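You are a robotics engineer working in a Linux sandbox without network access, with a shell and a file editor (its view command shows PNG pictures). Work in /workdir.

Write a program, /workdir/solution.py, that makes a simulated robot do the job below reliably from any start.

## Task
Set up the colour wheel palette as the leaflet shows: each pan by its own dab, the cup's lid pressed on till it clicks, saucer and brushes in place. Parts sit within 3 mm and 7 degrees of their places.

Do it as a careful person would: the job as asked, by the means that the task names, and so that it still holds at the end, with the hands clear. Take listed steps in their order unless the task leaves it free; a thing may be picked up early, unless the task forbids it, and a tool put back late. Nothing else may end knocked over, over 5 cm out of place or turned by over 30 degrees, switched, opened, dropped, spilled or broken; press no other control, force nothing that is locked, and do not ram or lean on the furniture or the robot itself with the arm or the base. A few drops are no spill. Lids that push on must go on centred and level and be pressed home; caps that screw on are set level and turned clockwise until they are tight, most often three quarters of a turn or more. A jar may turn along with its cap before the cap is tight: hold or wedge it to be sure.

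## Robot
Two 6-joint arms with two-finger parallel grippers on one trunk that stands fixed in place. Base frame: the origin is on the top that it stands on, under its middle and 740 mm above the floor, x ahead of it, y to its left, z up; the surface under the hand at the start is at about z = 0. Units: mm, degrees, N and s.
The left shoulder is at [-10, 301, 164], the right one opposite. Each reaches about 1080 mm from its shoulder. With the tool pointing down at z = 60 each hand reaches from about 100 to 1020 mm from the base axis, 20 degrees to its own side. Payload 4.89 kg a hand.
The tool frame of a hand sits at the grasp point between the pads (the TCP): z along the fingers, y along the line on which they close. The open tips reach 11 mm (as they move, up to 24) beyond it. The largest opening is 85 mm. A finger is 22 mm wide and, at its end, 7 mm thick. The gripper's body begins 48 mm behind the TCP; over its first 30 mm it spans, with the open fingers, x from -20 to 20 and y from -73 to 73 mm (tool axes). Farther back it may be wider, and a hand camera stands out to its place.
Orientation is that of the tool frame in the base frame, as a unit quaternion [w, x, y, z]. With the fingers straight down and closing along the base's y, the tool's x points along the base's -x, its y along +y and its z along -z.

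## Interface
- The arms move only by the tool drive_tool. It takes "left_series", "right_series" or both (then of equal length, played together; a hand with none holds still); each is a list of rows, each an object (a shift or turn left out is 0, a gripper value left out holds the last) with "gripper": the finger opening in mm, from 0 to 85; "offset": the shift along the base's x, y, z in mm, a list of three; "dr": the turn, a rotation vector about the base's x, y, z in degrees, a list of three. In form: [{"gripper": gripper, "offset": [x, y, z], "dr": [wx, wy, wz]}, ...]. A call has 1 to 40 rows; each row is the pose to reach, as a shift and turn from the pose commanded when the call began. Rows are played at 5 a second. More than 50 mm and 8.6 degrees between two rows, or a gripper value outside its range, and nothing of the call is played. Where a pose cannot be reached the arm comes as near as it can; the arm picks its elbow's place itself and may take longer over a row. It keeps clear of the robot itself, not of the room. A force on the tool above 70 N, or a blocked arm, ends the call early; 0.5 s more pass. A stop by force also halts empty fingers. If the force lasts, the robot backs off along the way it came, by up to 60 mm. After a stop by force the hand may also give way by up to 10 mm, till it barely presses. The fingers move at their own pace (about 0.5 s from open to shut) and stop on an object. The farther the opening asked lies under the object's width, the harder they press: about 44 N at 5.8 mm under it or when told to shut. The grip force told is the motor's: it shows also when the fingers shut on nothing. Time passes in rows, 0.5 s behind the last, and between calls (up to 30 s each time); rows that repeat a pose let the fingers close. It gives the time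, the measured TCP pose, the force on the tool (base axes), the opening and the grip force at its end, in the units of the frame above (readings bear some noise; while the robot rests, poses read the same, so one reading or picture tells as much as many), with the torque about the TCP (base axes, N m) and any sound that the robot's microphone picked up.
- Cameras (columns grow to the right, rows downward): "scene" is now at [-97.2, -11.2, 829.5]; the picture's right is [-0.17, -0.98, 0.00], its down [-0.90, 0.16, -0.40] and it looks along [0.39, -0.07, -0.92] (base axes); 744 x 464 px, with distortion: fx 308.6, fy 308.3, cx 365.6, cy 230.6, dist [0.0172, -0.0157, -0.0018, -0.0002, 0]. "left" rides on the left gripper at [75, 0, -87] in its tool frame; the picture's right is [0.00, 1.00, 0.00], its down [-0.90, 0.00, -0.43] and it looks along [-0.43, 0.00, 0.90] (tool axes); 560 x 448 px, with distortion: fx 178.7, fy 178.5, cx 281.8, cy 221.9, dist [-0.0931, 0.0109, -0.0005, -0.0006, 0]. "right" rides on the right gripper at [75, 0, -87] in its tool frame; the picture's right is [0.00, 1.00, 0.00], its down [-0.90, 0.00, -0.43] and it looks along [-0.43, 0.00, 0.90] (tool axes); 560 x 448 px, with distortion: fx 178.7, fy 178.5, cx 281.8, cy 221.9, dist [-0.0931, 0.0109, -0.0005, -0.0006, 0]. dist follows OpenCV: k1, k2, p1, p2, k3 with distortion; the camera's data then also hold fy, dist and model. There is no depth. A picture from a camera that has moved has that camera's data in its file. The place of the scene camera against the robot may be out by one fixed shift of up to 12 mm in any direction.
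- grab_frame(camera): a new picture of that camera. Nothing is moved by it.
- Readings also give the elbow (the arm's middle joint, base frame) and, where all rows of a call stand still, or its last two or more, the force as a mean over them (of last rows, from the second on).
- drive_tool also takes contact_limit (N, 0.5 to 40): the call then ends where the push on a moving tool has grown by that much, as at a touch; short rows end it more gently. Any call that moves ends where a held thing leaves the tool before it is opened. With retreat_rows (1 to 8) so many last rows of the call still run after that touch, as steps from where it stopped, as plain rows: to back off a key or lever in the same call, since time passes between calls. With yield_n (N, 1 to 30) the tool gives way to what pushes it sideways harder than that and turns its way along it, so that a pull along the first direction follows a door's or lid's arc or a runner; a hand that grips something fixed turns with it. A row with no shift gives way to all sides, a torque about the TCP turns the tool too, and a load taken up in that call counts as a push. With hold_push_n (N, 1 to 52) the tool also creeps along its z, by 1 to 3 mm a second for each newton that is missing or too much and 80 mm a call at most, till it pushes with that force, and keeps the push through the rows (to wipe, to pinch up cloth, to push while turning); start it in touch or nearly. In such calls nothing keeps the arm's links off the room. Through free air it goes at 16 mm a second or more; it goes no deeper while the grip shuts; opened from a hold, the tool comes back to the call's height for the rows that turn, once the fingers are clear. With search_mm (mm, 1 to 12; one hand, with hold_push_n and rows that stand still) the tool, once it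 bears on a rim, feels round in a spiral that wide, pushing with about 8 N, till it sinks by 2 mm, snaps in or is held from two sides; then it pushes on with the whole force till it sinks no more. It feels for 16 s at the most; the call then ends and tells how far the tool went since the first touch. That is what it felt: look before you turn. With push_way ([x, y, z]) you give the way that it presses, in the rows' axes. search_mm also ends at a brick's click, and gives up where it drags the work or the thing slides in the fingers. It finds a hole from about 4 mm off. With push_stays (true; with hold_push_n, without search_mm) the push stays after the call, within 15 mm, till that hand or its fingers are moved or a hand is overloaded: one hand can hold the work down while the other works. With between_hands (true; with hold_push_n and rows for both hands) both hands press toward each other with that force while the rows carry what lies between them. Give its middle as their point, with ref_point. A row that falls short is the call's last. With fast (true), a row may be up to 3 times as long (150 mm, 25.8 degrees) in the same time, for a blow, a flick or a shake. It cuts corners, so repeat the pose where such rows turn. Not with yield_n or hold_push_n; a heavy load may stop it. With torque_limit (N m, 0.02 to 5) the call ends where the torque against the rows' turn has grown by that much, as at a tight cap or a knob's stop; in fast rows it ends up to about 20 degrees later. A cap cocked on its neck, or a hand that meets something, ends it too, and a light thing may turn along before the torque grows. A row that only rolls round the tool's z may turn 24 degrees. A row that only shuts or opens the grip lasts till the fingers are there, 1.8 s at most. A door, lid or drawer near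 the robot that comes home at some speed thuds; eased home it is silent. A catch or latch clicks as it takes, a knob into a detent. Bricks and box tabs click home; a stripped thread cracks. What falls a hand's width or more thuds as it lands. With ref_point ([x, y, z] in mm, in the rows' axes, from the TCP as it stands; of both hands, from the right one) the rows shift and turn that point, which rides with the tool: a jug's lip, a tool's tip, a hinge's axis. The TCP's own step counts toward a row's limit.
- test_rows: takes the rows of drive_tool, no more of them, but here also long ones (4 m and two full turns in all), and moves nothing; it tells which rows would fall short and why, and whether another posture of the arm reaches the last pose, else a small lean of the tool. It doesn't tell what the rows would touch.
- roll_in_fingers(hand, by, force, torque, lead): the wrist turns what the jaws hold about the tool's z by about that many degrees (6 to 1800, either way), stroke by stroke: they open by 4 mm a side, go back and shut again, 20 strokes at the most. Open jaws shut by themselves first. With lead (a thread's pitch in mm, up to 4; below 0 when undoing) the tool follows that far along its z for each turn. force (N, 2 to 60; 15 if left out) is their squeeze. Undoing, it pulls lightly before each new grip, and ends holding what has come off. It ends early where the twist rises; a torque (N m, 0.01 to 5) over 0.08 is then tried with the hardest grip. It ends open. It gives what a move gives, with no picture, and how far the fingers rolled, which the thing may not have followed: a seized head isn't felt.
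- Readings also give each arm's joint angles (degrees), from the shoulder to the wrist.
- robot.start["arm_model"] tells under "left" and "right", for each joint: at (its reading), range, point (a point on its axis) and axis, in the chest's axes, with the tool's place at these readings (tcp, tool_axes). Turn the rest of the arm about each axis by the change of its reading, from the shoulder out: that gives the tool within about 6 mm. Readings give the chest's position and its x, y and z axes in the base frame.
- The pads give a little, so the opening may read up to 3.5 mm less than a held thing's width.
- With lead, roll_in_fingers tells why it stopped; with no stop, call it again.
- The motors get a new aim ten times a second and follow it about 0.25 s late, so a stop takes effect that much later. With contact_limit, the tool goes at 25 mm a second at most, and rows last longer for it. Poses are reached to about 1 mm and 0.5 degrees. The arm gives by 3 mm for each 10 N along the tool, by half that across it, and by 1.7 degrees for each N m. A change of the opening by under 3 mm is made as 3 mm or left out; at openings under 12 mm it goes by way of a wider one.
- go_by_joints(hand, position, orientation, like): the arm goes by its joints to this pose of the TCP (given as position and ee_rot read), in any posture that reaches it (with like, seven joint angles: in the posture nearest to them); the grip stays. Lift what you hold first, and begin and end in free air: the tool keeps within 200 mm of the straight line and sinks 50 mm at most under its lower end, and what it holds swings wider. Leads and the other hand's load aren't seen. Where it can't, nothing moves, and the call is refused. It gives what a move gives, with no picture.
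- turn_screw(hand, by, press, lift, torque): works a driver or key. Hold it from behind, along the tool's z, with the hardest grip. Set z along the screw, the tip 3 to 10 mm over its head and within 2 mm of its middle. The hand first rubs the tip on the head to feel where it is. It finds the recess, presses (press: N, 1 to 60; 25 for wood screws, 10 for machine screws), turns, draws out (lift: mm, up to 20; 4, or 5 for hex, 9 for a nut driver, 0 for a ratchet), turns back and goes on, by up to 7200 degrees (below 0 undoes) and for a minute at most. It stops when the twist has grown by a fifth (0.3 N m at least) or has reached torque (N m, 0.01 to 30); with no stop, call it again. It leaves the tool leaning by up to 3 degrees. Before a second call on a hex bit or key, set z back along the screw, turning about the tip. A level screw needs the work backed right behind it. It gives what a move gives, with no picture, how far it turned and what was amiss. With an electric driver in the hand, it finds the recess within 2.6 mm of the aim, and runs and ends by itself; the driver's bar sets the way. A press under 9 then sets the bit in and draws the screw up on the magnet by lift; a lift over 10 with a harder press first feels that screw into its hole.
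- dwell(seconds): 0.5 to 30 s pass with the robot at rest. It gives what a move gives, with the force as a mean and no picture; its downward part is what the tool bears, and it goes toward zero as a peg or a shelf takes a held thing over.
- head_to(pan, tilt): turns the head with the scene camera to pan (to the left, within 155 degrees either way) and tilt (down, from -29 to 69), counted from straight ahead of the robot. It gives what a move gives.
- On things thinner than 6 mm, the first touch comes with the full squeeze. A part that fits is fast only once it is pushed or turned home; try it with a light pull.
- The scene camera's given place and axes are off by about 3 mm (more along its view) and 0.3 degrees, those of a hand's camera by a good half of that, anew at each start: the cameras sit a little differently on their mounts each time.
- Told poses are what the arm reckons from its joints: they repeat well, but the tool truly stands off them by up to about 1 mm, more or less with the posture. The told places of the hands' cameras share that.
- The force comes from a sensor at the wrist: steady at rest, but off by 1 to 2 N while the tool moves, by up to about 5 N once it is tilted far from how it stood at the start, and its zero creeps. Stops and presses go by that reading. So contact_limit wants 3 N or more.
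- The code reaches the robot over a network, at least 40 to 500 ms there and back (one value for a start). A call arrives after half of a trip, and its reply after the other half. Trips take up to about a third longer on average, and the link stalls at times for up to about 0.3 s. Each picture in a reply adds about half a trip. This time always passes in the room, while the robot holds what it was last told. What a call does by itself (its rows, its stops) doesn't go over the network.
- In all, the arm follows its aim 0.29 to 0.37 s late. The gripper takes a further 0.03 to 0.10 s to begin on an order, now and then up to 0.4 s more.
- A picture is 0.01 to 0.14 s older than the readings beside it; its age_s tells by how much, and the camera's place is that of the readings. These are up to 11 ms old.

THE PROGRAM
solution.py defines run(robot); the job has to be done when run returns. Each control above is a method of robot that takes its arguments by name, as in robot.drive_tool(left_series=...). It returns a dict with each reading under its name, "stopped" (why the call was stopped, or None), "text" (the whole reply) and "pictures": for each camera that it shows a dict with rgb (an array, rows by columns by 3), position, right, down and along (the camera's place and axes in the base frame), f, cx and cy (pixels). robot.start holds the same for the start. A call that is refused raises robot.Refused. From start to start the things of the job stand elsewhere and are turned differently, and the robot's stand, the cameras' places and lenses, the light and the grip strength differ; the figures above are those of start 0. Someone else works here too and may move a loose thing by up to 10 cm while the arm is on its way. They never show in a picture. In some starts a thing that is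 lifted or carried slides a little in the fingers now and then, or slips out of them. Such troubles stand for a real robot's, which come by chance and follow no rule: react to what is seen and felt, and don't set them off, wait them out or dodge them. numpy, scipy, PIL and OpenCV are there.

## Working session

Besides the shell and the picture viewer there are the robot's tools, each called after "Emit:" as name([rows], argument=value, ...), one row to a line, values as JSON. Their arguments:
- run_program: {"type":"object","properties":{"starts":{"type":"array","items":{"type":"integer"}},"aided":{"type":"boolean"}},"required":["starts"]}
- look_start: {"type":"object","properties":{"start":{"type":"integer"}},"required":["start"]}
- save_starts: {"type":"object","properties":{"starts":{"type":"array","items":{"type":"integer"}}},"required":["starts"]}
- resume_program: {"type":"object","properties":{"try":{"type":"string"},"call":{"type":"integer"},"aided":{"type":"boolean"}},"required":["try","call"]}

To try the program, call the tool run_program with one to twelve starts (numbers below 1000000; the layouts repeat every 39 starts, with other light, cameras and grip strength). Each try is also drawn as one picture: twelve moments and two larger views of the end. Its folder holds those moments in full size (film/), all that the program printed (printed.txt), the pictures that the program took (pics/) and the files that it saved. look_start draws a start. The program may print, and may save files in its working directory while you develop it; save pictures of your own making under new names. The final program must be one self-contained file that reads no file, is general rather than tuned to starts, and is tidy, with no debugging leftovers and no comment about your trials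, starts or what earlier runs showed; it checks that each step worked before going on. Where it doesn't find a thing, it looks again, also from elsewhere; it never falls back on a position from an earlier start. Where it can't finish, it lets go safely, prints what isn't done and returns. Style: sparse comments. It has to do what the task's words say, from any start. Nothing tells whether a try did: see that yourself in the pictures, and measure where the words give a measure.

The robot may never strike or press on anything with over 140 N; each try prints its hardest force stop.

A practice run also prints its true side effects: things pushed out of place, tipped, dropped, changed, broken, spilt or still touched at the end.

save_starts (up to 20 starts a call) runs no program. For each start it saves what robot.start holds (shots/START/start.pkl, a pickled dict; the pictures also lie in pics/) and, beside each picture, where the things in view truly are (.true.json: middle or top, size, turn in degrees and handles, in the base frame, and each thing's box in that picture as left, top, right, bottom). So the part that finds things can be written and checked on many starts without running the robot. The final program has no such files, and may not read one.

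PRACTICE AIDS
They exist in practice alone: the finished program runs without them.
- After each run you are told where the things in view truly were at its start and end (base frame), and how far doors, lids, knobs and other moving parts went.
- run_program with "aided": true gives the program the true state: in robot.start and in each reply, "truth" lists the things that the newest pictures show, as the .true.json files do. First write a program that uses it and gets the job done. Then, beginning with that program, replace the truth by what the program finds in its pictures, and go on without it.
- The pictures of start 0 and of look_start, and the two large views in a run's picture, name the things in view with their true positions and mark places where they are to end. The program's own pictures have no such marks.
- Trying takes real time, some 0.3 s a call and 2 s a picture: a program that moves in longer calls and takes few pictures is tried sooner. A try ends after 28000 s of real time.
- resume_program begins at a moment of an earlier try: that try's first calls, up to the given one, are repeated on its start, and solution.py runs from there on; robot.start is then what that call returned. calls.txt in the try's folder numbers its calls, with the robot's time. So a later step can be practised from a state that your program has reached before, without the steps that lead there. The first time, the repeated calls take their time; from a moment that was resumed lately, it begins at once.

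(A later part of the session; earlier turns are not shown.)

```bash
cd /workdir && cat src/b_parts.py
```

```text
# ---------------------------------------------------------------- the parts

MAT = 6.
WIDE, NARROW = (7, 5, 3, 2, 1, 1), (4, 3, 2, 1, 1)


def silhouette(view, T, solid, spacing=2.2):
    """Points of a convex solid (in its own frame) on its outline in the view, with the outward image normals."""
    uv = view.project(apply(T, solid))
    order = cv2.convexHull(uv.astype(np.float32), returnPoints=False)[:, 0]
    order = np.r_[order, order[0]]
    length = np.r_[0, np.cumsum(norm(np.diff(uv[order], axis=0)))]
    count = int(np.clip(length[-1] / spacing, 24, 70))
    at = np.interp((np.arange(count) + .5) / count * length[-1], length, np.arange(len(order)))
    below = np.minimum(at.astype(int), len(order) - 2)
    a, b, t = order[below], order[below + 1], (at - below)[:, None]
    normals = unit(uv[b] - uv[a])[:, ::-1] * [1, -1]
    return solid[a] * (1 - t) + solid[b] * t, normals * np.sign(dot(normals, uv[a] - uv.mean(0)))[:, None]


def moved(T, x, pivot):
    """The pose T, turned by x[3:6] about its point pivot and shifted by x[:3]."""
    R = rotation(x[3:6]) @ T[:3, :3]
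    return frame(apply(T, pivot) + x[:3] - R @ pivot, R)


def leaving(colour):
    """Rates steps out of a patch of that colour, whether lit or shaded."""
    own = tint(colour)

    def slope(inner, outer):
        before, after, lighter = norm(tint(inner) - own), norm(tint(outer) - own), whitening(inner, outer)
        step = np.maximum(lighter, -lighter / 2) + 3 * (after - before)
        return step / (1 + (before / (.04 + .35 * norm(own))) ** 2)

    return slope


def crisp(slope):
    """The slope without soft shadow edges, averaged along the outline."""
    def rate(inner, outer):
        steps = slope(inner, outer)
        return cv2.blur(steps - .7 * cv2.blur(steps, (13, 1), borderType=cv2.BORDER_REPLICATE), (1, 3))

    return rate


def spot_rectangles(views, xs, ys, z, half, count):
    """Poses at which the views show an even rectangle of those half sides with sharp, straight edges."""
    a, b = np.round(np.array(half) / (xs[1] - xs[0])).astype(int)
    tops = [view.top_view(xs, ys, z) for view in views]
    layers = [np.dstack([np.log(rgb.mean(-1) + 20), 2.5 * tint(rgb)]).astype(np.float32) for rgb, _ in tops]
    size, angles, maps = (len(xs), len(ys)), range(0, 180, 10), []
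    kernel = np.array([[-.5, 0, 1, 0, -.5]])

    def size_of(image):
        return np.sqrt(cv2.transform(image * image, np.ones((1, 3))))

    for angle in angles:
        turn = cv2.getRotationMatrix2D((len(xs) / 2, len(ys) / 2), angle, 1)
        total = 0
        for image, (_, seen) in zip(layers, tops):
            image = cv2.warpAffine(image, turn, size)
            ends = cv2.filter2D(cv2.blur(image, (1, 3)), -1, kernel)
            flanks = cv2.filter2D(cv2.blur(image, (3, 1)), -1, kernel.T)
            busy = size_of(ends) + size_of(flanks)
            inside = cv2.blur(busy, (2 * a - 11, max(2 * b - 11, 1))) * 1.3 + .006
            sides = []
            for bend, axis, window, slack, offset in ((ends, 1, (1, 2 * b - 5), (1, 3), a),
                                                      (flanks, 0, (2 * a - 7, 1), (3, 1), b)):
                line = cv2.dilate(size_of(cv2.blur(bend, window)), np.ones(slack))
                clutter = cv2.dilate(cv2.blur(busy, window), np.ones(slack))
                sides += [np.roll(line, s, axis) / (np.roll(clutter, s, axis) + inside) for s in (-offset, offset)]
            score = np.prod(np.array(sides) + .1, 0) ** .25 - .1
            score = cv2.warpAffine(score, turn, size, flags=cv2.WARP_INVERSE_MAP)
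            total = total + cv2.dilate(score, np.ones((3, 3))) * seen
        maps.append(total / np.maximum(sum(seen for _, seen in tops), 1.3))
    best = cv2.GaussianBlur(np.max(maps, 0), (0, 0), .8)
    return [(score, frame([x, y, z], yawed(angles[np.argmax([m[at] for m in maps])])))
            for score, x, y, at in peaks(best, xs, ys, count, 17)]


class Part:
    """A thing to be placed. Its frame sits in the middle of its underside; pose is None while it is lost."""
    size = solid = balls = lows = None
    turns, seat_turns = range(0, 360, 20), range(0, 360, 20)
    radius, squeeze, depth, level_bonus = 0, 4.5, PALETTE_TOP - WELL_FLOOR, .03
    least_slant = 0

    def __init__(self, name, seat):
        self.name, self.seat, self.size = name, seat, np.array(self.size, float)
        self.pose, self.views, self.lost, self.done = None, [], True, False
        self.above = self.size[2] - self.lows[0] + 14

    def middle(self, T):
        return apply(T, UP * self.size[2] / 2)

    def rest(self, T):
        """The frame and the size of the part as it lies: z is the axis that is most nearly up."""
        k = abs(T[2, :3]).argmax()
        z, x = np.eye(3)[k] * np.sign(T[2, k]), np.eye(3)[int(k == 0)]
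        turn = np.c_[x, np.cross(z, x), z]
        size = self.size @ abs(turn)
        return frame(UP * self.size[2] / 2 - z * size[2] / 2, turn), size

    def tilt(self, T):
        return angle_between((T @ self.rest(T)[0])[:3, 2], UP)

    def twist(self, T, other):
        return 0 if self.radius else abs(wrap(heading(T[:3, 0]) - heading(other[:3, 0]), 180))

    def levelled(self, T):
        return moved(T, np.r_[0, 0, 0, swing((T @ self.rest(T)[0])[:3, 2], UP)], self.solid.mean(0))

    def lowest(self, T):
        return (apply(T, self.balls[:, :3])[:, 2] - self.balls[:, 3]).min()

    def blocks(self):
        middle, yaw = self.middle(self.pose), heading((self.pose @ self.rest(self.pose)[0])[:3, 0])
        points, size = apply(self.pose, self.balls[:, :3]), self.balls[0, 3]
        reach = (points - middle) @ yawed(yaw)[:, :2]
        if self.radius:
            return [block(middle, points[:, 2].max() + size, norm(reach).max() + size)]
        return [block(middle, points[:, 2].max() + size, size, abs(reach).max(0), yaw)]

    def grips(self, level):
        """Ways to hold the part as it lies: costs, tool poses in its frame, widths, and whether they are exact.

        Level 0 holds it nearly straight, 1 leans the hand, and 2 also grips it askew or off its middle.
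        """
        rest, size = self.rest(self.pose)
        leans = range(-35, 66, 5) if level else (-16, -8, 0, 8, 16)
        odd = (-1, 0, 1) if level == 2 else [0]
        turns = self.turns[::3] if level == 2 and self.radius else self.turns
        lean, turn, low, shift, skew, roll = (a.ravel() for a in np.meshgrid(leans, turns, self.lows, odd, odd, odd))
        width, length = np.where(turn % 180 == 0, size[[1, 0], None], size[:2, None])
        sin = np.sin(np.radians(lean))
        R = rotation(np.outer(lean, [0, 1, 0])) @ DOWN
        tip = np.c_[shift * (0 if self.radius else .29 * length) - 11 * sin, 0 * sin,
                    low - 2 * abs(lean) / 65 + 11 * abs(sin) + 3.6 * abs(roll) - 10]
        wrist = frame(10 * UP, yawed(turn + 16 * skew) @ rotation(np.outer(roll, [12, 0, 0])))
        tools = rest @ wrist @ frame(tip - fingertip(width - 2)[:, None] * R[:, :, 2], R)
        slant = angle_between(tools[:, :3, 2], -UP)
        cost = slant / (3 if self.radius else 8) + (low - self.lows[0]) / 2 + 2.5 * abs(shift) + 2 * abs(skew) + 3 * abs(roll)
        return cost, tools, width, width + 12 + 8 * abs(skew), (skew == 0) & (roll == 0) & (slant < 47)

    def contour(self, view, T):
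        return silhouette(view, T, self.solid)

    def fit(self, views, start, reaches, prior):
        """The pose near start that fits the views, and the outline's backing in each view."""
        pivot = self.solid.mean(0)

        def outline(view, x):
            points, normals = self.contour(view, moved(start, x, pivot))

            def pixels(x):
                return view.project(apply(moved(start, x, pivot), points)) + (x[6] - .4) * normals

            return pixels, normals, view.scale(apply(start, pivot))

        x, backing = fit_edges(views, outline, np.zeros(7), crisp(self.slope(views, start)), reaches,
                               lambda x: np.r_[prior(moved(start, x, pivot)), x[6] * 3])
        return moved(start, x, pivot), backing

    def measure(self, views, start, reaches=WIDE):
        """Fits the part as lying level and as lying tilted; gives the better pose and its backing per view."""
        axis, height, results = self.rest(start)[0][:3, 2], self.middle(start)[2], []
        for T, freedom, bonus in ((self.levelled(start), .01, self.level_bonus), (start, .7, 0)):
            T, backing = self.fit(views, T, reaches,
                                  lambda T: np.r_[(self.middle(T)[2] - height) / 8, T[:2, :3] @ axis / freedom])
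            results.append((np.mean(np.concatenate([[0]] + backing)) + bonus, T, backing))
        _, T, backing = max(results, key=lambda result: result[0])
        return T, np.array([b.mean() if len(b) > 8 else np.nan for b in backing])


class Pan(Part):
    size = (34, 22, 16)
    solid = cuboid((-15.7, 15.7), (-9.7, 9.7), (12.5, 15.5))
    body = cuboid((-17, 17), (-11, 11), (0, 12))
    balls = np.c_[cuboid((-14, 0, 14), (-8, 8), (3, 13)), np.full(12, 3.5)]
    turns, seat_turns, lows = range(0, 360, 90), (0, 180), (6, 8, 9.5)

    def __init__(self, colour):
        angle, *self.paint = PAINTS[colour]
        super().__init__(colour + ' pan', frame(R=yawed(angle)) @ frame([72, 0, WELL_FLOOR]))

    @staticmethod
    def upright(T):
        return T[2, 2] > .65

    def contour(self, view, T):
        if self.upright(T):
            return silhouette(view, T, self.solid)
        return silhouette(view, T, self.body[np.argsort(apply(T, self.body)[:, 2])[4:]])

    def colour(self, views, T):
        if self.upright(T):
            points = cuboid(np.linspace(-11, 11, 6), (-5, 0, 5), [15.5])
        else:
            points = cuboid(np.linspace(-12, 12, 9), [9.7 * np.sign(T[2, 1])], (13.5, 14.5))
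        rgb = seen_colours(views, apply(T, points))
        rgb = rgb[np.argsort(rgb.max(1))][:max((rgb.max(1) < 235).sum(), len(rgb) // 3)]
        return np.median(rgb, 0) if len(rgb) else np.ones(3)

    def slope(self, views, T):
        return leaving(self.colour(views, T)) if self.upright(T) else lambda inner, outer: whitening(outer, inner)

    def looks(self, views, T):
        """Tint of the paint, and its lightness against the surroundings."""
        colour = self.colour(views, T)
        around = seen_colours(views, ring(30) + self.middle(T) * [1, 1, 0] + UP * MAT).mean(1)
        return np.r_[tint(colour), np.log((colour.mean() + 5) / (np.median(np.r_[around, 150]) + 5))]

    def coloured(self, views, T):
        return 1.3 - self.unlike(self.looks(views, T) * [1, 1, 0] + UP * self.paint[2]) / 5

    def unlike(self, looks):
        """How unlike this pan's paint those looks are; about 1 is usual."""
        hue, saturation, lightness = self.paint
        along, across = looks[:2] @ yawed(hue)[:2, :2]
        return norm(np.array([(along - saturation) / (.015 + .25 * saturation), across / (.012 + .07 * saturation),
                              (looks[2] - lightness) / .25]))


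class Round(Part):
    """The cup and the saucer; they are measured by the inner edge of their rims."""

    def __init__(self, name, seat, radius, height, rim, low, hue, saturation):
        self.size, self.radius, self.lows = (2 * radius, 2 * radius, height), radius, (low, low + 3)
        self.hue, self.saturation, self.solid = hue, saturation, ring(rim, height, 40)
        self.balls = np.c_[np.vstack([ring(radius - 4, z, 8) for z in (4, height - 4)]), np.full(16, 4.5)]
        super().__init__(name, seat)

    def slope(self, views, T):
        return whitening

    def coloured(self, views, T):
        rgb = seen_colours(views, apply(T, ring(19, self.size[2])))
        return hue_match(rgb, self.hue, self.saturation).sum() / max(len(rgb), 1)

    def spot(self, views, xs, ys):
        """Rated places where the views show a ring of this part's colour and size."""
        step = xs[1] - xs[0]
        radius = norm(plane(*[np.arange(-44, 44.1, step)] * 2, 0))
        band, outside = (radius > 14) & (radius < 24), (radius > 35) & (radius < 44)
        kernel, total, count = band / band.sum() - .6 * outside / outside.sum(), 0, 0
        for view in views:
            rgb, seen = view.top_view(xs, ys, self.size[2] + 4)
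            total = total + cv2.filter2D(hue_match(rgb, self.hue, self.saturation) * seen, -1, kernel) * seen
            count = count + seen
        return [(score, frame([x, y, 4])) for score, x, y, _ in peaks(total / np.maximum(count, 1.3), xs, ys, 6, 15)]


class Lid(Round):
    level_bonus, squeeze, depth = .05, 6, 8

    def __init__(self):
        super().__init__('lid', frame([0, 0, WELL_FLOOR + 36]), 26.5, 12, 26.8, 2.5, 54, .15)
        self.solid = np.vstack([ring(26.8, z, 40) for z in (1.5, 11)])

    def slope(self, views, T):
        return lambda inner, outer: 4 * (tint(inner) - tint(outer)) @ yawed(self.hue)[:2, 0]


class Brush(Part):
    size = (12, 12, 140)
    solid = cuboid([0], [0], (22, 92))
    balls = np.c_[cuboid([0], [0], np.linspace(7, 133, 10)), np.full(10, 7.5)]
    radius, lows, squeeze, depth, least_slant = 6, [73.5], 8, SOCKET_TOP - WELL_FLOOR, 22

    def __init__(self, name, side, red):
        super().__init__(name, frame([123.6, 33.1 * side, WELL_FLOOR]))
        self.red = red

    def blocks(self):
        return super().blocks() + [block(self.pose[:3, 3], 29, 12)]

    def handle(self, rgb):
        """Grows with a colour's likeness to this brush's handle."""
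        return tint(rgb) @ np.float32([3, -3]) if self.red else -np.log(rgb.max(-1) + 15)

    def slope(self, views, T):
        return lambda inner, outer: self.handle(inner) - self.handle(outer)

    def contour(self, view, T):
        """The flanks of the handle and the fronts of its ends."""
        front = unit(apply(inverse(T), view.origin) * [1, 1, 0])
        side = np.cross(UP, front)
        pairs = [(5.4 * s * side + z * UP, s * side) for s in (-1, 1) for z in np.linspace(34, 86, 14)]
        pairs += [(5 * front + s * side + z * UP, way * UP) for z, way in ((22, -1), (92, 1)) for s in (-1.5, 0, 1.5)]
        points, outward = np.array(pairs).transpose(1, 0, 2)
        return points, unit(view.project(apply(T, points + outward)) - view.project(apply(T, points)))

    def evidence(self, views, feet):
        """For each of the feet, how well slanting views show the handle with its ferrule, and a collar round it."""
        total = count = 0
        for view in views:
            ray = view.origin - feet
            front = unit(ray * [1, 1, 0])
            side, slant = np.cross(UP, front), norm(ray[..., :2]) / (ray[..., 2] - 100)

            def likeness(z, aside=0):
                return self.handle(view.sample(feet + z * UP + aside * side + 5 * front * (aside == 0))[0])

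            flanks = [likeness(z) - np.maximum(likeness(z, -11), likeness(z, 11)) for z in range(34, 90, 9)]
            ends = np.clip([likeness(85) - likeness(101), likeness(34) - likeness(12)], -.3, .5)
            collar = [hue_match(view.sample(feet + 22 * UP + 9 * way)[0], 25, .08) for way in (front, side, -side)]
            weight = view.sample(feet + 60 * UP)[1] * np.clip(slant * 4 - .6, 0, 1)
            total = total + weight * np.array([np.clip(flanks, -.3, .5).mean(0) + ends.mean(0), np.mean(collar, 0)])
            count = count + weight
        return total / np.maximum(count, .5)

    def coloured(self, views, T):
        return self.evidence(views, T[None, :3, 3])[0, 0] + .1

    def spot(self, views, xs, ys):
        handle, collar = self.evidence(views, plane(xs, ys, MAT))
        score = cv2.GaussianBlur(handle + collar / 2 - .5, (0, 0), .7)
        return [(score, frame([x, y, MAT])) for score, x, y, _ in peaks(score, xs, ys, 6, 10)]

    def measure(self, views, start, reaches=WIDE):
        T, backing = self.fit(views, start, reaches, lambda T: np.r_[T[2, 3] - start[2, 3], T[:2, 2] * 100])
        slants = [angle_between(view.origin - apply(T, 100 * UP), UP) for view in views]
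        return T, np.array([b.mean() if len(b) > 8 and slant > 14 else np.nan for b, slant in zip(backing, slants)])


def leaflet_parts():
    return [Pan(colour) for colour in PAINTS] + [
        Round('cup', frame([0, 0, WELL_FLOOR]), 24, 44, 22.3, 22, -150, .07), Lid(),
        Round('saucer', frame([-136, 0, WELL_FLOOR]), 24, 18, 21, 7.5, 165, .05),
        Brush('quill brush', -1, False), Brush('wash brush', 1, True)]
```

```bash
cd /workdir && cat src/c_arm.py src/x_dev.py; cat lg.sh; grep heard runs/013_start*/log.txt | cut -c1-300
```

```text
# ---------------------------------------------------------------- moving

class Trouble(Exception):
    """A step did not work; the caller looks again and retries."""


class NoWay(Trouble):
    """No way to a pose was found, and nothing has moved."""


class Arm:
    def __init__(self, job, name, side):
        self.job, self.robot, self.name, self.side = job, job.robot, name, side
        self.width = self.asked = 85.
        self.load = np.zeros((0, 4))
        self.camera_shift, self.white = np.zeros(3), np.ones(3)
        self.held = self.grip = None

    def reading(self, key):
        return self.job.state[f'{self.name}_{key}']

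    @property
    def pose(self):
        w, x, y, z = self.reading('ee_rot')
        return frame(self.reading('position'), Rotation.from_quat([x, y, z, w]).as_matrix())

    @property
    def other(self):
        return next(arm for arm in self.job.arms if arm is not self)

    def coords(self, T):
        """Inverse of tool_pose, with the yaw unwound to the turn that the wrist really has."""
        lean = swing(-UP, T[:3, 2])
        yaw = heading((rotation(-lean) @ T[:3, :3] @ DOWN)[:, 0])
        posture = Posture(self.side, T[None])
        wound = posture.pan[0] - posture.roll[0]
        return np.r_[T[:3, 3], wound + wrap(yaw - wound), lean[:2]]

    def balls(self, T, width, load):
        local = np.vstack([hand_balls(width), load])
        posture = Posture(self.side, T)
        hand = T[:, None, :3, 3] + local[:, :3] @ T[:, :3, :3].transpose(0, 2, 1)
        centres = np.concatenate([hand, posture.wrist, posture.forearm], 1)
        return centres, np.r_[local[:, 3], 45, 45, 53, [52] * 6], posture

    def clearance(self, T, blocks, width=None, load=None):
        """For each pose, the least room to the robot itself, to the furniture and to the blocks."""
        T = np.reshape(T, (-1, 4, 4))
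        p, r, posture = self.balls(T, self.width if width is None else width, self.load if load is None else load)
        own = [(segment_distance(p[:, :-6], a[:, None], b[:, None]) - r[:-6] - size).min(1)
               for a, b, size in posture.bars]
        q, sizes, away = self.other.balls(self.other.pose[None], self.other.width, self.other.load)
        big, theirs = r > 15, sizes > 15
        near = [(norm(p[:, big, None] - q[0, theirs]) - r[big, None] - sizes[theirs]).min((1, 2)) - 15]
        near += [(segment_distance(p, a[0], b[0]) - r - size).min(1) - 15 for a, b, size in away.bars]
        fixed = np.minimum(segment_distance(p, *MAST) - 20, block_distance(p, STAND)) - 2
        around = np.minimum(self.job.furniture_distance(p), block_distance(p, blocks))
        return np.min([posture.room, np.min(own, 0) - 2, *near, (np.minimum(fixed, around) - r).min(1)], 0)

    def rows(self, poses, width=None):
        start = self.pose
        grip = {} if width is None else {'gripper': float(width)}
        rows, turn = [], np.zeros(3)
        for T in poses:
            short = rotvec(T[:3, :3] @ start[:3, :3].T)
            turn = min((short, short - 360 * unit(short)), key=lambda v: norm(v - turn))
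            rows.append({'offset': (T[:3, 3] - start[:3, 3]).tolist(), 'dr': turn.tolist(), **grip})
        return rows

    def drive(self, rows, **options):
        try:
            self.job.state = self.robot.drive_tool(**{self.name + '_series': rows}, **options)
        except self.robot.Refused as refusal:
            raise Trouble(f'move refused: {refusal}')
        return self.job.state['stopped']

    def off(self, T):
        return norm(self.pose[:3, 3] - T[:3, 3]), norm(rotvec(self.pose[:3, :3] @ T[:3, :3].T))

    def reaches(self, poses):
        poses = poses[np.unique(np.linspace(0, len(poses) - 1, 30).round().astype(int))]
        try:
            reply = self.robot.test_rows(**{self.name + '_series': self.rows(poses)})
        except self.robot.Refused:
            return False
        return 'fall short' not in reply['text']

    @staticmethod
    def sample(corners, step, turn=7.5):
        """Poses along straight legs through the corners, at most step and turn apart."""
        path = []
        for a, b in zip(corners, corners[1:]):
            d = b - a
            count = max(norm(d[:3]) / step, np.hypot(d[3], norm(d[4:])) / turn)
            if count > .02:
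                path.append(np.linspace(a, b, int(count) + 2)[1:])
        return [tool_pose(leg) for leg in path or [corners[-1][None]]]

    def routes(self, a, b):
        """Ever more roundabout ways from a to b, as lists of corners."""
        def lifted(q, z, straight):
            back = UP if straight else -tool_pose(q)[:3, 2]
            return np.r_[q[:3] + back * max(z - q[2], 0) / max(back[2], .5), q[3:]]

        yield [a, b]
        heights = [z for z in (80, 120, 160, 200, 250, 310) if z > min(a[2], b[2]) + 10] or [0]
        for z in heights:
            yield [a, lifted(b, z, False), b]
            yield [a, lifted(a, z, False), b]
            for straight in (False, True):
                yield [a, lifted(a, z, straight), lifted(b, z, straight), b]
        rng = np.random.default_rng(0)
        for k in range(260):
            ends = [lifted(q, q[2] + rng.uniform(0, 40 + k), rng.random() < .4) for q in (a, b)]
            hub = ends[0] + rng.uniform(0, 1, 6) * (ends[1] - ends[0])
            hub[:3] = rng.uniform(250, 470), hub[1] + rng.normal() * (30 + k / 3), rng.uniform(80, 130 + k)
            hub[4:] *= rng.random()
            yield [a, ends[0], hub, ends[1], b]

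    def plan(self, goal, width, margin=14.):
        """Routes to the goal, best first; near its ends a route may be as tight as they are."""
        a, b = self.coords(self.pose), self.coords(goal)
        blocks = self.job.blocks()
        ends = self.clearance(tool_pose([a, b]), blocks, width)
        found, good = [], 0
        for corners in self.routes(a, b):
            path = np.concatenate(self.sample(corners, 14., 7.5))
            gone = np.cumsum(np.r_[0, norm(np.diff(path[:, :3, 3], axis=0))])
            wanted = np.minimum(margin, np.minimum(ends[0] - 1 + gone / 5, ends[1] - 1 + (gone[-1] - gone) / 5))
            lack = max((wanted - self.clearance(path, blocks, width)).max(), 0)
            if lack < margin - 4:
                effort = sum(len(leg) + 1 for leg in self.sample(corners, 45.))
                found.append((effort + 10 * lack, len(found), corners))
                good += lack == 0
                if good >= (1 if len(corners) < 5 else 4):
                    break
        return [corners for _, _, corners in sorted(found)]

    def travel(self, goal, width=None):
        """Goes round all known obstacles to the goal, and brings the fingers to width on the way."""
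        if width is not None and width < self.width - 10:
            self.fingers(width)
        for corners in self.plan(goal, self.width if width is None else max(width, self.width))[:5]:
            legs = self.sample(corners, 36. if len(self.load) else 46.)
            if self.reaches(np.concatenate(legs)):
                break
        else:
            raise NoWay('no clear way')
        poses = []
        for leg in legs:
            if len(leg) > 1:
                last = self.coords(leg[-2]) * .3 + self.coords(leg[-1]) * .7
                leg = np.insert(leg, -1, tool_pose(last), 0)
            poses += list(leg)
        while poses:
            count, start = 0, self.pose[:3, :3]
            while count < min(len(poses), 40) and norm(rotvec(poses[count][:3, :3] @ start.T)) < 165:
                count += 1
            stopped = self.drive(self.rows(poses[:count], width))
            self.width = self.width if width is None else width
            if stopped or self.off(poses[count - 1])[0] > 6:
                raise Trouble(f'stopped on the way: {stopped}')
            poses = poses[count:]

    def line(self, goal, step=15., width=None, **options):
        """A straight move; returns why it was stopped, if it was."""
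        poses = self.sample([self.coords(self.pose), self.coords(goal)], step, 5.)[0]
        stopped = self.drive(self.rows(poses, width), **options)
        self.width = self.width if width is None else width
        return stopped

    def settle(self, goal):
        for _ in range(2):
            shift, turn = self.off(goal)
            if shift > .8 or turn > .6:
                self.line(goal)

    def fingers(self, width):
        self.drive([{'gripper': float(min(width, 85))}] * 2)
        self.asked, self.width = width, max(width, self.reading('opening'))

    def take(self, part, grip):
        """Notes that the part is held, with the tool at the pose grip in its frame."""
        self.held, self.grip = part, grip
        self.load = np.c_[apply(inverse(grip), part.balls[:, :3]), part.balls[:, 3]]

    def let_go(self, width):
        part = self.held
        part.pose, part.views = self.pose @ inverse(self.grip), []
        self.held, self.load = None, np.zeros((0, 4))
        self.fingers(width)

    def look(self):
        picture = self.robot.grab_frame(camera=self.name)['pictures'][self.name]
        return View(picture, self)


import pickle, time, traceback
_run = run
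ONLY=['cup','lid']
def run(robot):
    LOG=[];f=open('log.txt','w');TR={};J=[]
    np.set_printoptions(precision=1,suppress=True,linewidth=200)
    TN={'cup':'water cup','lid':'splash lid','saucer':'glazed saucer'}
    def tn(p): return TN.get(p.name,p.name.replace(' pan',' paint pan'))
    def upd(r):
        t=r.get('truth') if isinstance(r,dict) else None
        if isinstance(t,dict): t=t['things']
        for u in t or []: TR[u['name']]=u
    upd(robot.start)
    def w(*a): print(f"{J[0].state['time_s']:6.1f}" if J else '',*a,file=f,flush=True)
    def err(p,T=None):
        T=p.pose if T is None else T;u=TR.get(tn(p))
        if T is None: return 'none'
        s=f"{p.middle(T)} t{p.tilt(T):.0f}"
        if u: s+=f" err {p.middle(T)-u['centre']} y{0 if p.radius else wrap(heading(T[:3,0])-u['yaw'],180):.0f} truetilt {u['tilt']}"
        return s
    class R:
        Refused=robot.Refused;start=robot.start;n=0
        def __getattr__(s,k):
            def call(**kw):
                R.n+=1;r=getattr(robot,k)(**kw);upd(r)
                if k=='drive_tool':
                    o={a:b for a,b in kw.items() if 'series' not in a};h='left' if 'left_series' in kw else 'right'
                    snd=[l for l in r['text'].split('\n') if 'sound' in l or 'heard' in l or 'click' in l or 'thud' in l or 'went since' in l]
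                    if o or r['stopped'] or snd: w(f'   #{R.n}',o,'z',r[h+'_position'][2],'F',r[h+'_contact_force'],'o',r[h+'_opening'],str(r['stopped'])[:150],snd)
                if k=='test_rows' and 'fall short' in r['text']: w('   TEST',r['text'][:160].replace('\n',' '))
                return r
            return call
    init=Job.__init__
    def i2(s,r): init(s,r);J.append(s)
    Job.__init__=i2
    look=Arm.look
    def l2(s):
        v=look(s);LOG.append(dict(view=dict(v.__dict__,arm=None,rgb=v.rgb.round().clip(0,255).astype(np.uint8)),hand=s.name,tag=TAG[-1],truth=dict(TR),n=R.n,shift=s.camera_shift,white=s.white,palette=J[0].palette,grip=s.grip if s.held else None,poses={p.name:p.pose for p in J[0].parts}));return v
    Arm.look=l2;TAG=['']
    def hook(cls,name,after):
        fn=getattr(cls,name)
        def g(s,*a,**k):
            TAG.append(name+' '+' '.join(x.name for x in a if isinstance(x,Part)))
            try: r=fn(s,*a,**k)
            except Trouble as e:
                if not hasattr(e,'seen'): w('!!',TAG[-1],e)
                e.seen=1;raise
            finally: TAG.pop()
            if after: after(s,r,*a)
            return r
        setattr(cls,name,g)
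    last=[None]
    for c in (Part,Brush):
        def mk(fn):
            def m(s,*a):
                r=fn(s,*a);last[0]=r;return r
            return m
        c.measure=mk(c.measure)
    hook(Job,'survey',lambda s,r,*a:w('survey',s.palette_coords(),[x.camera_shift for x in s.arms],'lost',[p.name for p in s.parts if p.lost],*[f'\n      {p.name} {err(p)}' for p in s.parts if not p.done and not p.lost and tn(p) in TR and norm(p.middle(p.pose)-TR[tn(p)]['centre'])>5]))
    hook(Job,'observe',lambda s,r,p,v:w('  obs',err(p),'b',(last[0][1]*100).round(),'c',round(p.coloured(v[-1:],p.pose),2)))
    hook(Job,'reach_for',lambda s,r,p:w(f'reach #{R.n}',p.name,r[0].name,r[0].coords(p.pose@r[1]),'slant',round(angle_between(r[1][:3,2],-UP)),r[2],r[3]))
    hook(Job,'pick',lambda s,r,p:w('  picked',r[0].reading('opening'),r[0].reading('finger_force'),inverse(r[0].grip)[:3,3]))
    hook(Job,'measure_in_hand',lambda s,r,arm,v:w('  in hand',inverse(arm.grip)[:3,3],err(arm.held,arm.pose@inverse(arm.grip)),'pal',s.palette_coords()))
    hook(Job,'insert',lambda s,r,arm,p:w('  home',(arm.pose@inverse(arm.grip)-s.seat(p))[:3,3]))
    lf=[None];fit=Part.fit
    def f2(s,*a): lf[0]=fit(s,*a);return lf[0]
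    Part.fit=f2
    hook(Job,'at_seat',lambda s,r,p,v:w('  SEATED' if r else '  ?seat',p.name,(lf[0][0]-s.seat(p))[:3,3],round(p.twist(lf[0][0],s.seat(p))),round(np.mean(np.r_[lf[0][1][0],0]),2),round(p.coloured([v],lf[0][0]),2),err(p,s.seat(p))))
    hook(Job,'examine',lambda s,r,p,v:w('  EXAM ok' if p.done else '  !!NOT SEATED',p.name,p.middle(last[0][0])-p.middle(s.seat(p)),err(p,last[0][0]),(last[0][1]*100).round(),round(p.coloured(v,last[0][0]),2)))
    for n in ('set_aside','calibrate','overlook','search','track_palette','look_across','confirm','press_lid'): hook(Job,n,(lambda s,r,*a:w('  aside done')) if n=='set_aside' else (lambda s,r,*a:w('  click',r)) if n=='press_lid' else None)
    if ONLY:
        pl=Job.place
        def p2(s,p):
            if p.name in ONLY: return pl(s,p)
            p.done=True
        Job.place=p2
    try: _run(R())
    except Exception: w(traceback.format_exc());print(traceback.format_exc()[-600:])
    w('END',R.n,time.process_time())
    pickle.dump(LOG,open('log.pkl','wb'))
#!/bin/sh
sed -n "$2" /workdir/runs/$1/log.txt | sed 's/stopped in row \([0-9]*\) ([a-z]* hand): the force on the tool changed.*\(\[[^[]*\]\)$/STOP\1 \2/; s/, .push_way.: \[0, 0, -1\]//; s/the [a-z]* tool went since the first touch/went/; s/ None \[\]//' | cut -c1-${3:-190}
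runs/013_start23/log.txt: 106.8    #74 {'hold_push_n': 8, 'search_mm': 4, 'push_way': [0, 0, -1]} z 75.0 F [2.3, 0.1, 0.7] o 52.3 stopped in row 2 (left hand): it sank and bears again, or is held from two sides; the commanded pose is now the measured one ['the left tool went since the first touch: [
runs/013_start3/log.txt:  96.7    #79 {'hold_push_n': 8, 'search_mm': 4, 'push_way': [0, 0, -1]} z 72.0 F [-2.2, 0.0, 0.1] o 53.5 stopped in row 2 (left hand): it sank and bears again, or is held from two sides; the commanded pose is now the measured one ['the left tool went since the first touch: [
runs/013_start4/log.txt: 122.0    #85 {'contact_limit': 36} z 81.9 F [1.3, 0.0, 3.8] o 29.2 stopped in row 19 (left hand): the force on the tool changed by as much as was asked; the commanded pose now lies on the row's line, as far along as t ['heard: snap']
```

```bash
cd /workdir && cat src/d_job.py | head -420
```

```text
# ---------------------------------------------------------------- the job

def back(T, distance):
    return T @ frame(-distance * UP)


class Job:
    def __init__(self, robot):
        self.robot, self.state = robot, robot.start
        self.arms = [Arm(self, 'left', 1), Arm(self, 'right', -1)]
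        self.parts = leaflet_parts()
        self.palette, self.middle_y, self.surveys = None, 0., 0

    # ------------------------------------------------------------ the room

    def furniture_distance(self, p):
        """Distance to the leaflet behind the palette, the back wall, the side panel and the table."""
        x, y, z = p[..., 0], p[..., 1] - self.middle_y, p[..., 2]
        leaflet = np.max([(440 + .55 * z - x) * .87, z - 270, abs(y) - 235], 0)
        return np.min([leaflet, 700 - x, np.max([545 - y, z - 240, 190 - x], 0), z], 0)

    def deck(self):
        return [block(apply(self.palette, (x, 0, 0)), PALETTE_TOP, radius)
                for x, radius in ((0, 110), (-136, 31), (95, 45))]

    def blocks(self, skip=None, deck=True):
        found = [block(apply(self.palette, (123.6, y, 0)), SOCKET_TOP, 13) for y in (-33.1, 33.1)]
        if not self.surveys:
            found += [block((300, self.middle_y + y), 150, 0, (170, 150)) for y in (-330, 330)]
        for part in self.parts:
            if part is not skip and part.pose is not None and all(part is not arm.held for arm in self.arms):
                found += part.blocks()
        return found + self.deck() * deck

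    def on_deck(self, p):
        return block_distance(p * [1, 1, 0], self.deck()) < 0

    def seat(self, part):
        return self.palette @ part.seat

    def park(self, arm):
        goal = tool_pose([370, self.middle_y + arm.side * 400, 220, 90 * arm.side, 0, 0])
        if arm.off(goal)[0] > 5:
            arm.travel(goal, None if arm.held else 85.)

    # ------------------------------------------------------------ finding things

    def place_palette(self, views, start, reaches=(7, 4, 2, 1)):
        x, backing = fit_palette(views, start, reaches)
        if len(backing) > 50 and backing.mean() > .42:
            self.palette = flat_pose(x)
            return True
        return False

    def palette_coords(self):
        return np.r_[self.palette[:2, 3], heading(self.palette[:3, 0])]

    def find_palette(self):
        pictures = self.robot.start['pictures']
        views = [View(pictures['scene'])] + [View(pictures[arm.name], arm) for arm in self.arms]
        for pan, tilt in ((0, 66), (20, 60), (-20, 60), (None, None)):
            score, x = max((spot_palette(view) for view in views), key=lambda found: found[0])
            if score > .5:
                self.palette, self.middle_y = flat_pose(x), x[1]
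                return
            if pan is not None:
                self.state = self.robot.head_to(pan=pan, tilt=tilt)
                views = [View(self.robot.grab_frame(camera='scene')['pictures']['scene'])]
        raise Trouble('the palette is not in sight')

    def track_palette(self, arm, view):
        """Updates the palette's pose from the view; returns False if that took a look from elsewhere."""
        if self.place_palette([view], self.palette_coords()):
            return True
        for variant in range(3):
            score, x = spot_palette(view)
            if score > .5 and self.place_palette([view], x):
                return variant == 0
            arm.travel(shifted(self.lookout(arm, variant), 60 * UP))
            view = arm.look()
        raise Trouble('the palette is not in sight')

    def lookout(self, arm, variant=0):
        x, y, yaw = ((375, 250, 0), (400, 330, -25), (350, 160, 30), (430, 280, 10))[variant % 4]
        return tool_pose([x, self.middle_y + arm.side * y, 220, yaw * arm.side, 0, 0])

    def circle_palette(self, arm):
        """Views of the palette from three sides, as far as the arm gets there."""
        views = []
        height = 205 if any(part.done and isinstance(part, Brush) for part in self.parts) else 125
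        for yaw in arm.side * np.array([60, -30, -120]):
            try:
                arm.travel(tool_pose([*(self.palette[:3, 3] + yawed(yaw)[:, 0] * 60)[:2], height, yaw, 0, 0]), 85.)
                views.append(arm.look())
            except Trouble:
                continue
        return views

    def calibrate(self, arm):
        """Learns from the palette where the hand's camera really sits and what its colour cast is."""
        views = self.circle_palette(arm)
        if len(views) > 1:
            x, backing = fit_palette(views, self.palette_coords(), (7, 4, 2, 1, 1), arm)
            if backing.mean() > .42 and norm(x[4:]) < 7:
                arm.camera_shift, self.palette = x[4:], flat_pose(x)
            arm.white = white_balance(views, self.palette)

    def overlook(self, arm, variant):
        """Two views of the arm's side of the table; leaves the arm parked."""
        self.park(arm.other)
        arm.travel(self.lookout(arm, variant), 85.)
        views = [arm.look()]
        self.track_palette(arm, views[0])
        if not self.surveys:
            self.middle_y = self.palette[1, 3]
            self.calibrate(arm)
        self.park(arm)
        return views + [arm.look()]

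    def survey(self, arms, variant=0):
        """Looks over those arms' sides for the lost parts and for the loose ones believed to be there."""
        sides = [(arm.side, self.overlook(arm, variant)) for arm in arms]
        self.surveys += 1
        wanted = [part for part in self.parts if not part.done and (part.lost or self.arms_for(part)[0] in arms)]
        for part in wanted:
            part.lost = True
        for part in wanted:
            if not isinstance(part, Pan):
                self.find_by_colour(part, sides)
        self.find_pans([part for part in wanted if isinstance(part, Pan)], sides)
        for part in wanted:
            if part.lost and isinstance(part, Pan):
                self.find_toppled(part, sides)

    def area(self, side, step):
        return np.arange(70, 560, step), self.middle_y + side * 260 + np.arange(-290, 290, step)

    def vacant(self, p):
        """Whether a lost part could be at that point."""
        known = [b for part in self.parts if not part.lost for b in part.blocks()]
        p = p * [1, 1, 0]
        return block_distance(p, STAND + known) > 6 and self.furniture_distance(p + 10 * UP) > 5

    def find_by_colour(self, part, sides):
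        found = [(score, T, views) for side, views in sides for score, T in part.spot(views, *self.area(side, 2.))]
        for score, T, views in sorted(found, key=lambda f: -f[0]):
            if score > .55 and self.vacant(T[:3, 3]):
                T, backing = part.measure(views, T)
                if np.nanmax(np.r_[backing, 0]) > .35:
                    part.pose, part.views, part.lost = T, list(views), False
                    return

    def rectangles(self, sides, z, half, count):
        for side, views in sides:
            found = spot_rectangles(views, *self.area(side, 1.25), z, half, 70)
            found = [(score, T) for score, T in found if self.vacant(T[:3, 3])]
            for on_deck, limit in ((False, count), (True, count // 2)):
                chosen = [f for f in found if self.on_deck(f[1][:3, 3]) == on_deck]
                yield from ((score, T, views) for score, T in chosen[:limit])

    def find_pans(self, pans, sides):
        if not pans:
            return
        found, costs = [], []
        for score, T, views in self.rectangles(sides, 21., (16, 10), 12):
            T, backing = pans[0].measure(views, shifted(T, -17 * UP))
            middle, looks = pans[0].middle(T), pans[0].looks(views, T)
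            height = middle[2] - (PALETTE_TOP if self.on_deck(middle) else MAT)
            doubt = 5 * max(1.4 - score - np.nan_to_num(backing).max(), 0) + max(abs(height - 5) - 5, 0) / 2
            if pans[0].upright(T) and all(norm(middle - pans[0].middle(other)) > 14 for other, _ in found):
                found.append((T, views))
                costs.append([pan.unlike(looks) + doubt for pan in pans])
        costs = np.vstack(costs + [np.full((len(pans), len(pans)), 4.)])
        for k, n in zip(*linear_sum_assignment(costs)):
            if k < len(found):
                pans[n].pose, pans[n].views, pans[n].lost = found[k][0], list(found[k][1]), False

    def find_toppled(self, pan, sides):
        """Looks for a pan on its side: a white wall with the edge of the paint along it."""
        best = 4.
        for score, wall, views in self.rectangles(sides, 24., (17, 6.3), 5):
            for turn in (0, 180):
                start = wall @ frame(R=yawed(turn) @ rotation([90, 0, 0])) @ frame([0, -11, -6])
                T, backing = pan.measure(views, start)
                cost = 6.5 - 5 * pan.coloured(views, T) + 5 * max(1.3 - score - np.nan_to_num(backing).max(), 0)
                if cost < best and not pan.upright(T):
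                    best, pan.pose, pan.views, pan.lost = cost, T, list(views), False

    def arms_for(self, part):
        """Both arms, the one on the part's side first."""
        left = part.pose is None or part.pose[1, 3] > self.middle_y
        return self.arms if left else self.arms[::-1]

    def search(self, part):
        for variant in range(4):
            self.survey(self.arms_for(part)[:1] if variant == 0 else self.arms, variant)
            if not part.lost:
                return
        raise Trouble('not found')

    def look_across(self, arm, part, tool):
        """A view of the part from another side than the one from which the camera sees it at that tool pose."""
        middle = part.middle(part.pose)
        yaw, top = arm.coords(tool)[3], middle[2] + part.size[2] / 2
        turn, ahead, aside, up = (a.ravel() for a in np.meshgrid(
            range(-120, 121, 30), (-20, 30, 80), (-60, 0, 60), (65, 115)))
        turned = yawed(yaw + turn)
        poses = frame(middle * [1, 1, 0] + (turned @ np.c_[ahead, aside, top + up][..., None])[..., 0], turned @ DOWN)
        rays, first = (poses @ CAMERA)[:, :3] - middle, (tool @ CAMERA)[:3] - middle
        slant = angle_between(rays, UP)
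        cost = (np.maximum(45 - angle_between(rays, first), 0) / 8 + abs(turn) / 90 + norm(rays) / 60
                + np.maximum(slant - 30, 0) / 8 + np.maximum(part.least_slant - slant, 0))
        room = arm.clearance(poses, self.blocks(), max(arm.width, 40))
        for k in [k for k in np.argsort(cost) if room[k] > 12][:4]:
            try:
                arm.travel(poses[k], max(arm.width, 40))
                return [arm.look()]
            except NoWay:
                continue
        return []

    def observe(self, part, views):
        """Measures the part again; the newest view must show it about where it was believed to be."""
        T, backing = part.measure(views, part.pose)
        if not (backing[-1] > .33 and part.coloured(views[-1:], T) > .5):
            part.lost = True
            raise Trouble('it is not where it was')
        ground = WELL_FLOOR if self.on_deck(T[:3, 3]) else 0
        part.pose = shifted(T, max(ground - 1 - part.lowest(T), 0) * UP)

    # ------------------------------------------------------------ choosing a grip

    def seat_poses(self, arm, part, grip, width):
        """The tool poses that put the held part in its place, as (room, pose)."""
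        poses = self.seat(part) @ frame(R=yawed(np.array(part.seat_turns, float))) @ grip
        blocks = self.blocks(part, deck=False)
        room = np.min([arm.clearance(T, blocks, width + 5, np.zeros((0, 4)))
                       for T in (poses, shifted(poses, (part.depth + 25) * UP))], 0)
        return list(zip(room, poses))

    def options(self, arm, part, level, direct):
        """The best few (grip, width, opening) for that arm; direct ones can also set the part in its place."""
        cost, grips, widths, openings, exact = part.grips(level)
        tools, blocks = part.pose @ grips, self.blocks(part, deck=False)
        room, lowest = np.zeros((2, len(tools)))
        for opening in np.unique(openings):
            k = openings == opening
            room[k] = np.min([arm.clearance(back(tools[k], d), blocks, opening) for d in (0, part.above)], 0)
            tips = cuboid((-11, 11), (-opening / 2 - 3, opening / 2 + 3), [fingertip(widths[k][0] - 2)])
            lowest[k] = (tools[k, 2, :3] @ tips.T).min(1) + tools[k, 2, 3]
        floor = PALETTE_TOP if self.on_deck(part.pose[:3, 3]) else 0 if part.tilt(part.pose) < 5 else MAT - 1
        turn = norm(rotvec(tools[:, :3, :3] @ arm.pose[:3, :3].T))
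        cost = cost + np.maximum(7 - room, 0) / 1.5 + turn / 70 + 1.2 * (lowest < MAT + .5)
        possible = (room > 1.5) & (lowest > floor + .5) & (exact | (not direct))
        found = []
        for k in [k for k in np.argsort(cost) if possible[k]][:150]:
            seat_room = max(r for r, _ in self.seat_poses(arm, part, grips[k], widths[k])) if direct else 7
            if seat_room > 1.5:
                found.append((cost[k] + max(7 - seat_room, 0) / 1.5, k))
                if len(found) == 8:
                    break
        return [(grips[k], widths[k], openings[k]) for _, k in sorted(found)[:3]]

    def grip_choices(self, part):
        """Yields (arm, grip, width, opening, direct), the most promising first."""
        near, far = self.arms_for(part)
        for arm, level, direct in ((near, 0, True), (near, 1, True), (near, 1, False), (near, 2, False),
                                   (far, 0, True), (far, 1, True), (far, 2, False)):
            self.park(arm.other)
            for option in self.options(arm, part, level, direct):
                yield (arm, *option, direct)
        raise Trouble('no grip can be reached')

    def reach_for(self, part):
        """Brings an open hand to just above the part."""
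        for arm, grip, width, opening, direct in self.grip_choices(part):
            goal = part.pose @ grip
            try:
                arm.travel(back(goal, part.above), opening)
            except NoWay:
                continue
            if arm.reaches(np.array([back(goal, d) for d in np.linspace(part.above, 0, 4)])):
                return arm, grip, width, direct

    # ------------------------------------------------------------ handling

    def pick(self, part):
        """Takes the part up; returns the arm, and whether the grip will do to set the part in its place."""
        arm, grip, *_ = next(self.grip_choices(part))
        views = self.look_across(arm, part, back(part.pose @ grip, part.above))
        if views:
            self.observe(part, part.views + views)
        for _ in range(3):
            arm, grip, width, direct = self.reach_for(part)
            views.append(arm.look())
            self.observe(part, views if len(views) > 1 else part.views + views)
            shift, turn = arm.off(back(part.pose @ grip, part.above))
            if shift < 4 and turn < 6:
                break
        part.views, goal = views, part.pose @ grip
        arm.settle(back(goal, part.above - 4))
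        arm.line(goal, 6, contact_limit=6)
        if arm.off(goal)[0] > 4.5:
            raise Trouble('the fingers met something')
        arm.fingers(width - part.squeeze)
        if not width - part.squeeze + .7 < arm.reading('opening') < width + 3:
            arm.fingers(width + 12)
            part.lost = True
            raise Trouble('the grip missed')
        grip = inverse(part.pose) @ arm.pose
        arm.take(part, grip)
        if arm.line(shifted(arm.pose, (part.depth + 22) * UP), 12):
            raise Trouble('stopped while lifting')
        return arm, direct

    def still_held(self, arm):
        return arm.reading('opening') > arm.asked + .7

    def carry_over(self, arm, part):
        """Brings the part over its place and returns the turn about its axis with which it is to go in."""
        seats = self.seat_poses(arm, part, arm.grip, arm.width)
        costs = [max(7 - room, 0) / 1.5 + abs(arm.coords(T)[3] - arm.coords(arm.pose)[3]) / 90 for room, T in seats]
        for k in [k for k in np.argsort(costs) if seats[k][0] > 1][:5]:
            try:
                arm.travel(shifted(seats[k][1], (part.depth + 22) * UP))
            except NoWay:
                continue
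            if arm.reaches(np.array([shifted(seats[k][1], d * UP) for d in (20, 10, 0)])):
                return frame(R=yawed(part.seat_turns[k]))
        raise NoWay('its place cannot be reached with this grip')

    def measure_in_hand(self, arm, view):
        """Corrects the grip by where the picture shows the held part."""
        part, tool = arm.held, view.tool
        start = tool @ inverse(arm.grip)

        def prior(T):
            shift = (part.middle(T) - part.middle(start)) @ tool[:3, :3]
            return np.r_[shift / [4, .5, .7], rotvec(T[:3, :3] @ start[:3, :3].T) @ tool[:3, :3] / [.5, 2, .5]]

        T, backing = part.fit([view], start, NARROW, prior)
        if len(backing[0]) > 8 and backing[0].mean() > .45:
            arm.take(part, inverse(T) @ tool)

    def insert(self, arm, part):
        turn = self.carry_over(arm, part)
        view = arm.look()
        if not self.track_palette(arm, view):
            turn = self.carry_over(arm, part)
        for spiral in (4, 8):
            if not isinstance(part, Brush):
                self.measure_in_hand(arm, view)
            goal = self.seat(part) @ turn @ arm.grip
            arm.settle(shifted(goal, (part.depth + 6) * UP))
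            if self.lower(arm, goal, part.depth * .55, spiral):
                return
            arm.line(shifted(goal, (part.depth + 22) * UP))
            if not self.still_held(arm):
                raise Trouble('it left the fingers')
            view = arm.look()
            self.place_palette([view], self.palette_coords())
        raise Trouble('it does not go in')

    @staticmethod
    def lower(arm, goal, slack, spiral):
        """Lowers the held part by touch; where it bears on a rim, feels round for the way in."""
        for force in (4, 7):
            arm.line(shifted(arm.pose, (goal[2, 3] - 3 - arm.pose[2, 3]) * UP), 1.5, contact_limit=force)
            if arm.pose[2, 3] < goal[2, 3] + slack:
                return True
        arm.drive([{'offset': [0, 0, 0]}] * 2, hold_push_n=8, search_mm=spiral, push_way=[0, 0, -1])
        return arm.pose[2, 3] < goal[2, 3] + slack

    def withdraw(self, arm, part):
        """Opens the fingers and backs away from the part."""
        arm.let_go(arm.width + 7)
        arm.line(back(arm.pose, part.above + 4), 12, contact_limit=15)

    def press_lid(self, arm, lid):
        """Presses on the lid with both fingertips; returns whether it clicked."""
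        width = 32.
        top = apply(self.seat(lid), UP * (lid.size[2] + fingertip(width)))
        goal = tool_pose([*top, arm.coords(arm.pose)[3], 0, 0])
        arm.line(shifted(goal, 16 * UP))
        arm.fingers(width)
        arm.line(shifted(goal, -4 * UP), 1.5, contact_limit=4)
        arm.line(shifted(arm.pose, -18 * UP), 1., contact_limit=36)
        print(self.state['text'])  # DEBUG
        clicked = 'click' in self.state['text']
        arm.line(shifted(goal, 20 * UP))
        arm.fingers(65)
        return clicked

    def set_aside(self, arm):
        """Puts the held part down on free table, as nearly upright as the hand can."""
        part, blocks = arm.held, self.blocks()
        yaw, lean = (a.ravel() for a in np.meshgrid(range(-180, 180, 30), range(-70, 71, 5)))
        lying = frame(R=yawed(yaw) @ rotation(np.outer(lean, [0, 1, 0])) @ DOWN) @ inverse(arm.grip)
        tilt = angle_between(lying[:, :3, 2], UP)
        cost = np.where(tilt < 28, tilt / 6, 10 + np.array([part.tilt(T) for T in lying]) / 3) + abs(lean) / 20
        lying[:, :3, 3] = [-part.middle(T) * [1, 1, 0] - part.lowest(T) * UP + T[:3, 3] for T in lying]
        spots = [np.array([x, self.middle_y + arm.side * y, 0]) for x in (500, 540) for y in (340, 400, 290)]
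        for spot in sorted(spots, key=lambda p: -min(block_distance(p, blocks), 70))[:3]:
            tools = shifted(lying, spot) @ arm.grip
            room = arm.clearance(shifted(tools, 3 * UP), blocks, arm.width + 7, np.zeros((0, 4)))
            total = cost + np.maximum(10 - room, 0) / 4 + norm(rotvec(tools[:, :3, :3] @ arm.pose[:3, :3].T)) / 90
            for k in [k for k in np.argsort(total) if room[k] > 3.5][:4]:
                try:
                    arm.travel(shifted(tools[k], 22 * UP))
                except NoWay:
                    continue
                arm.line(shifted(tools[k], -4 * UP), 1.5, contact_limit=4)
                self.withdraw(arm, part)
                part.pose = part.levelled(part.pose)
                part.pose = shifted(part.pose, (spot[2] - part.lowest(part.pose)) * UP)
                return
        raise Trouble('there is nowhere to put it down')
```

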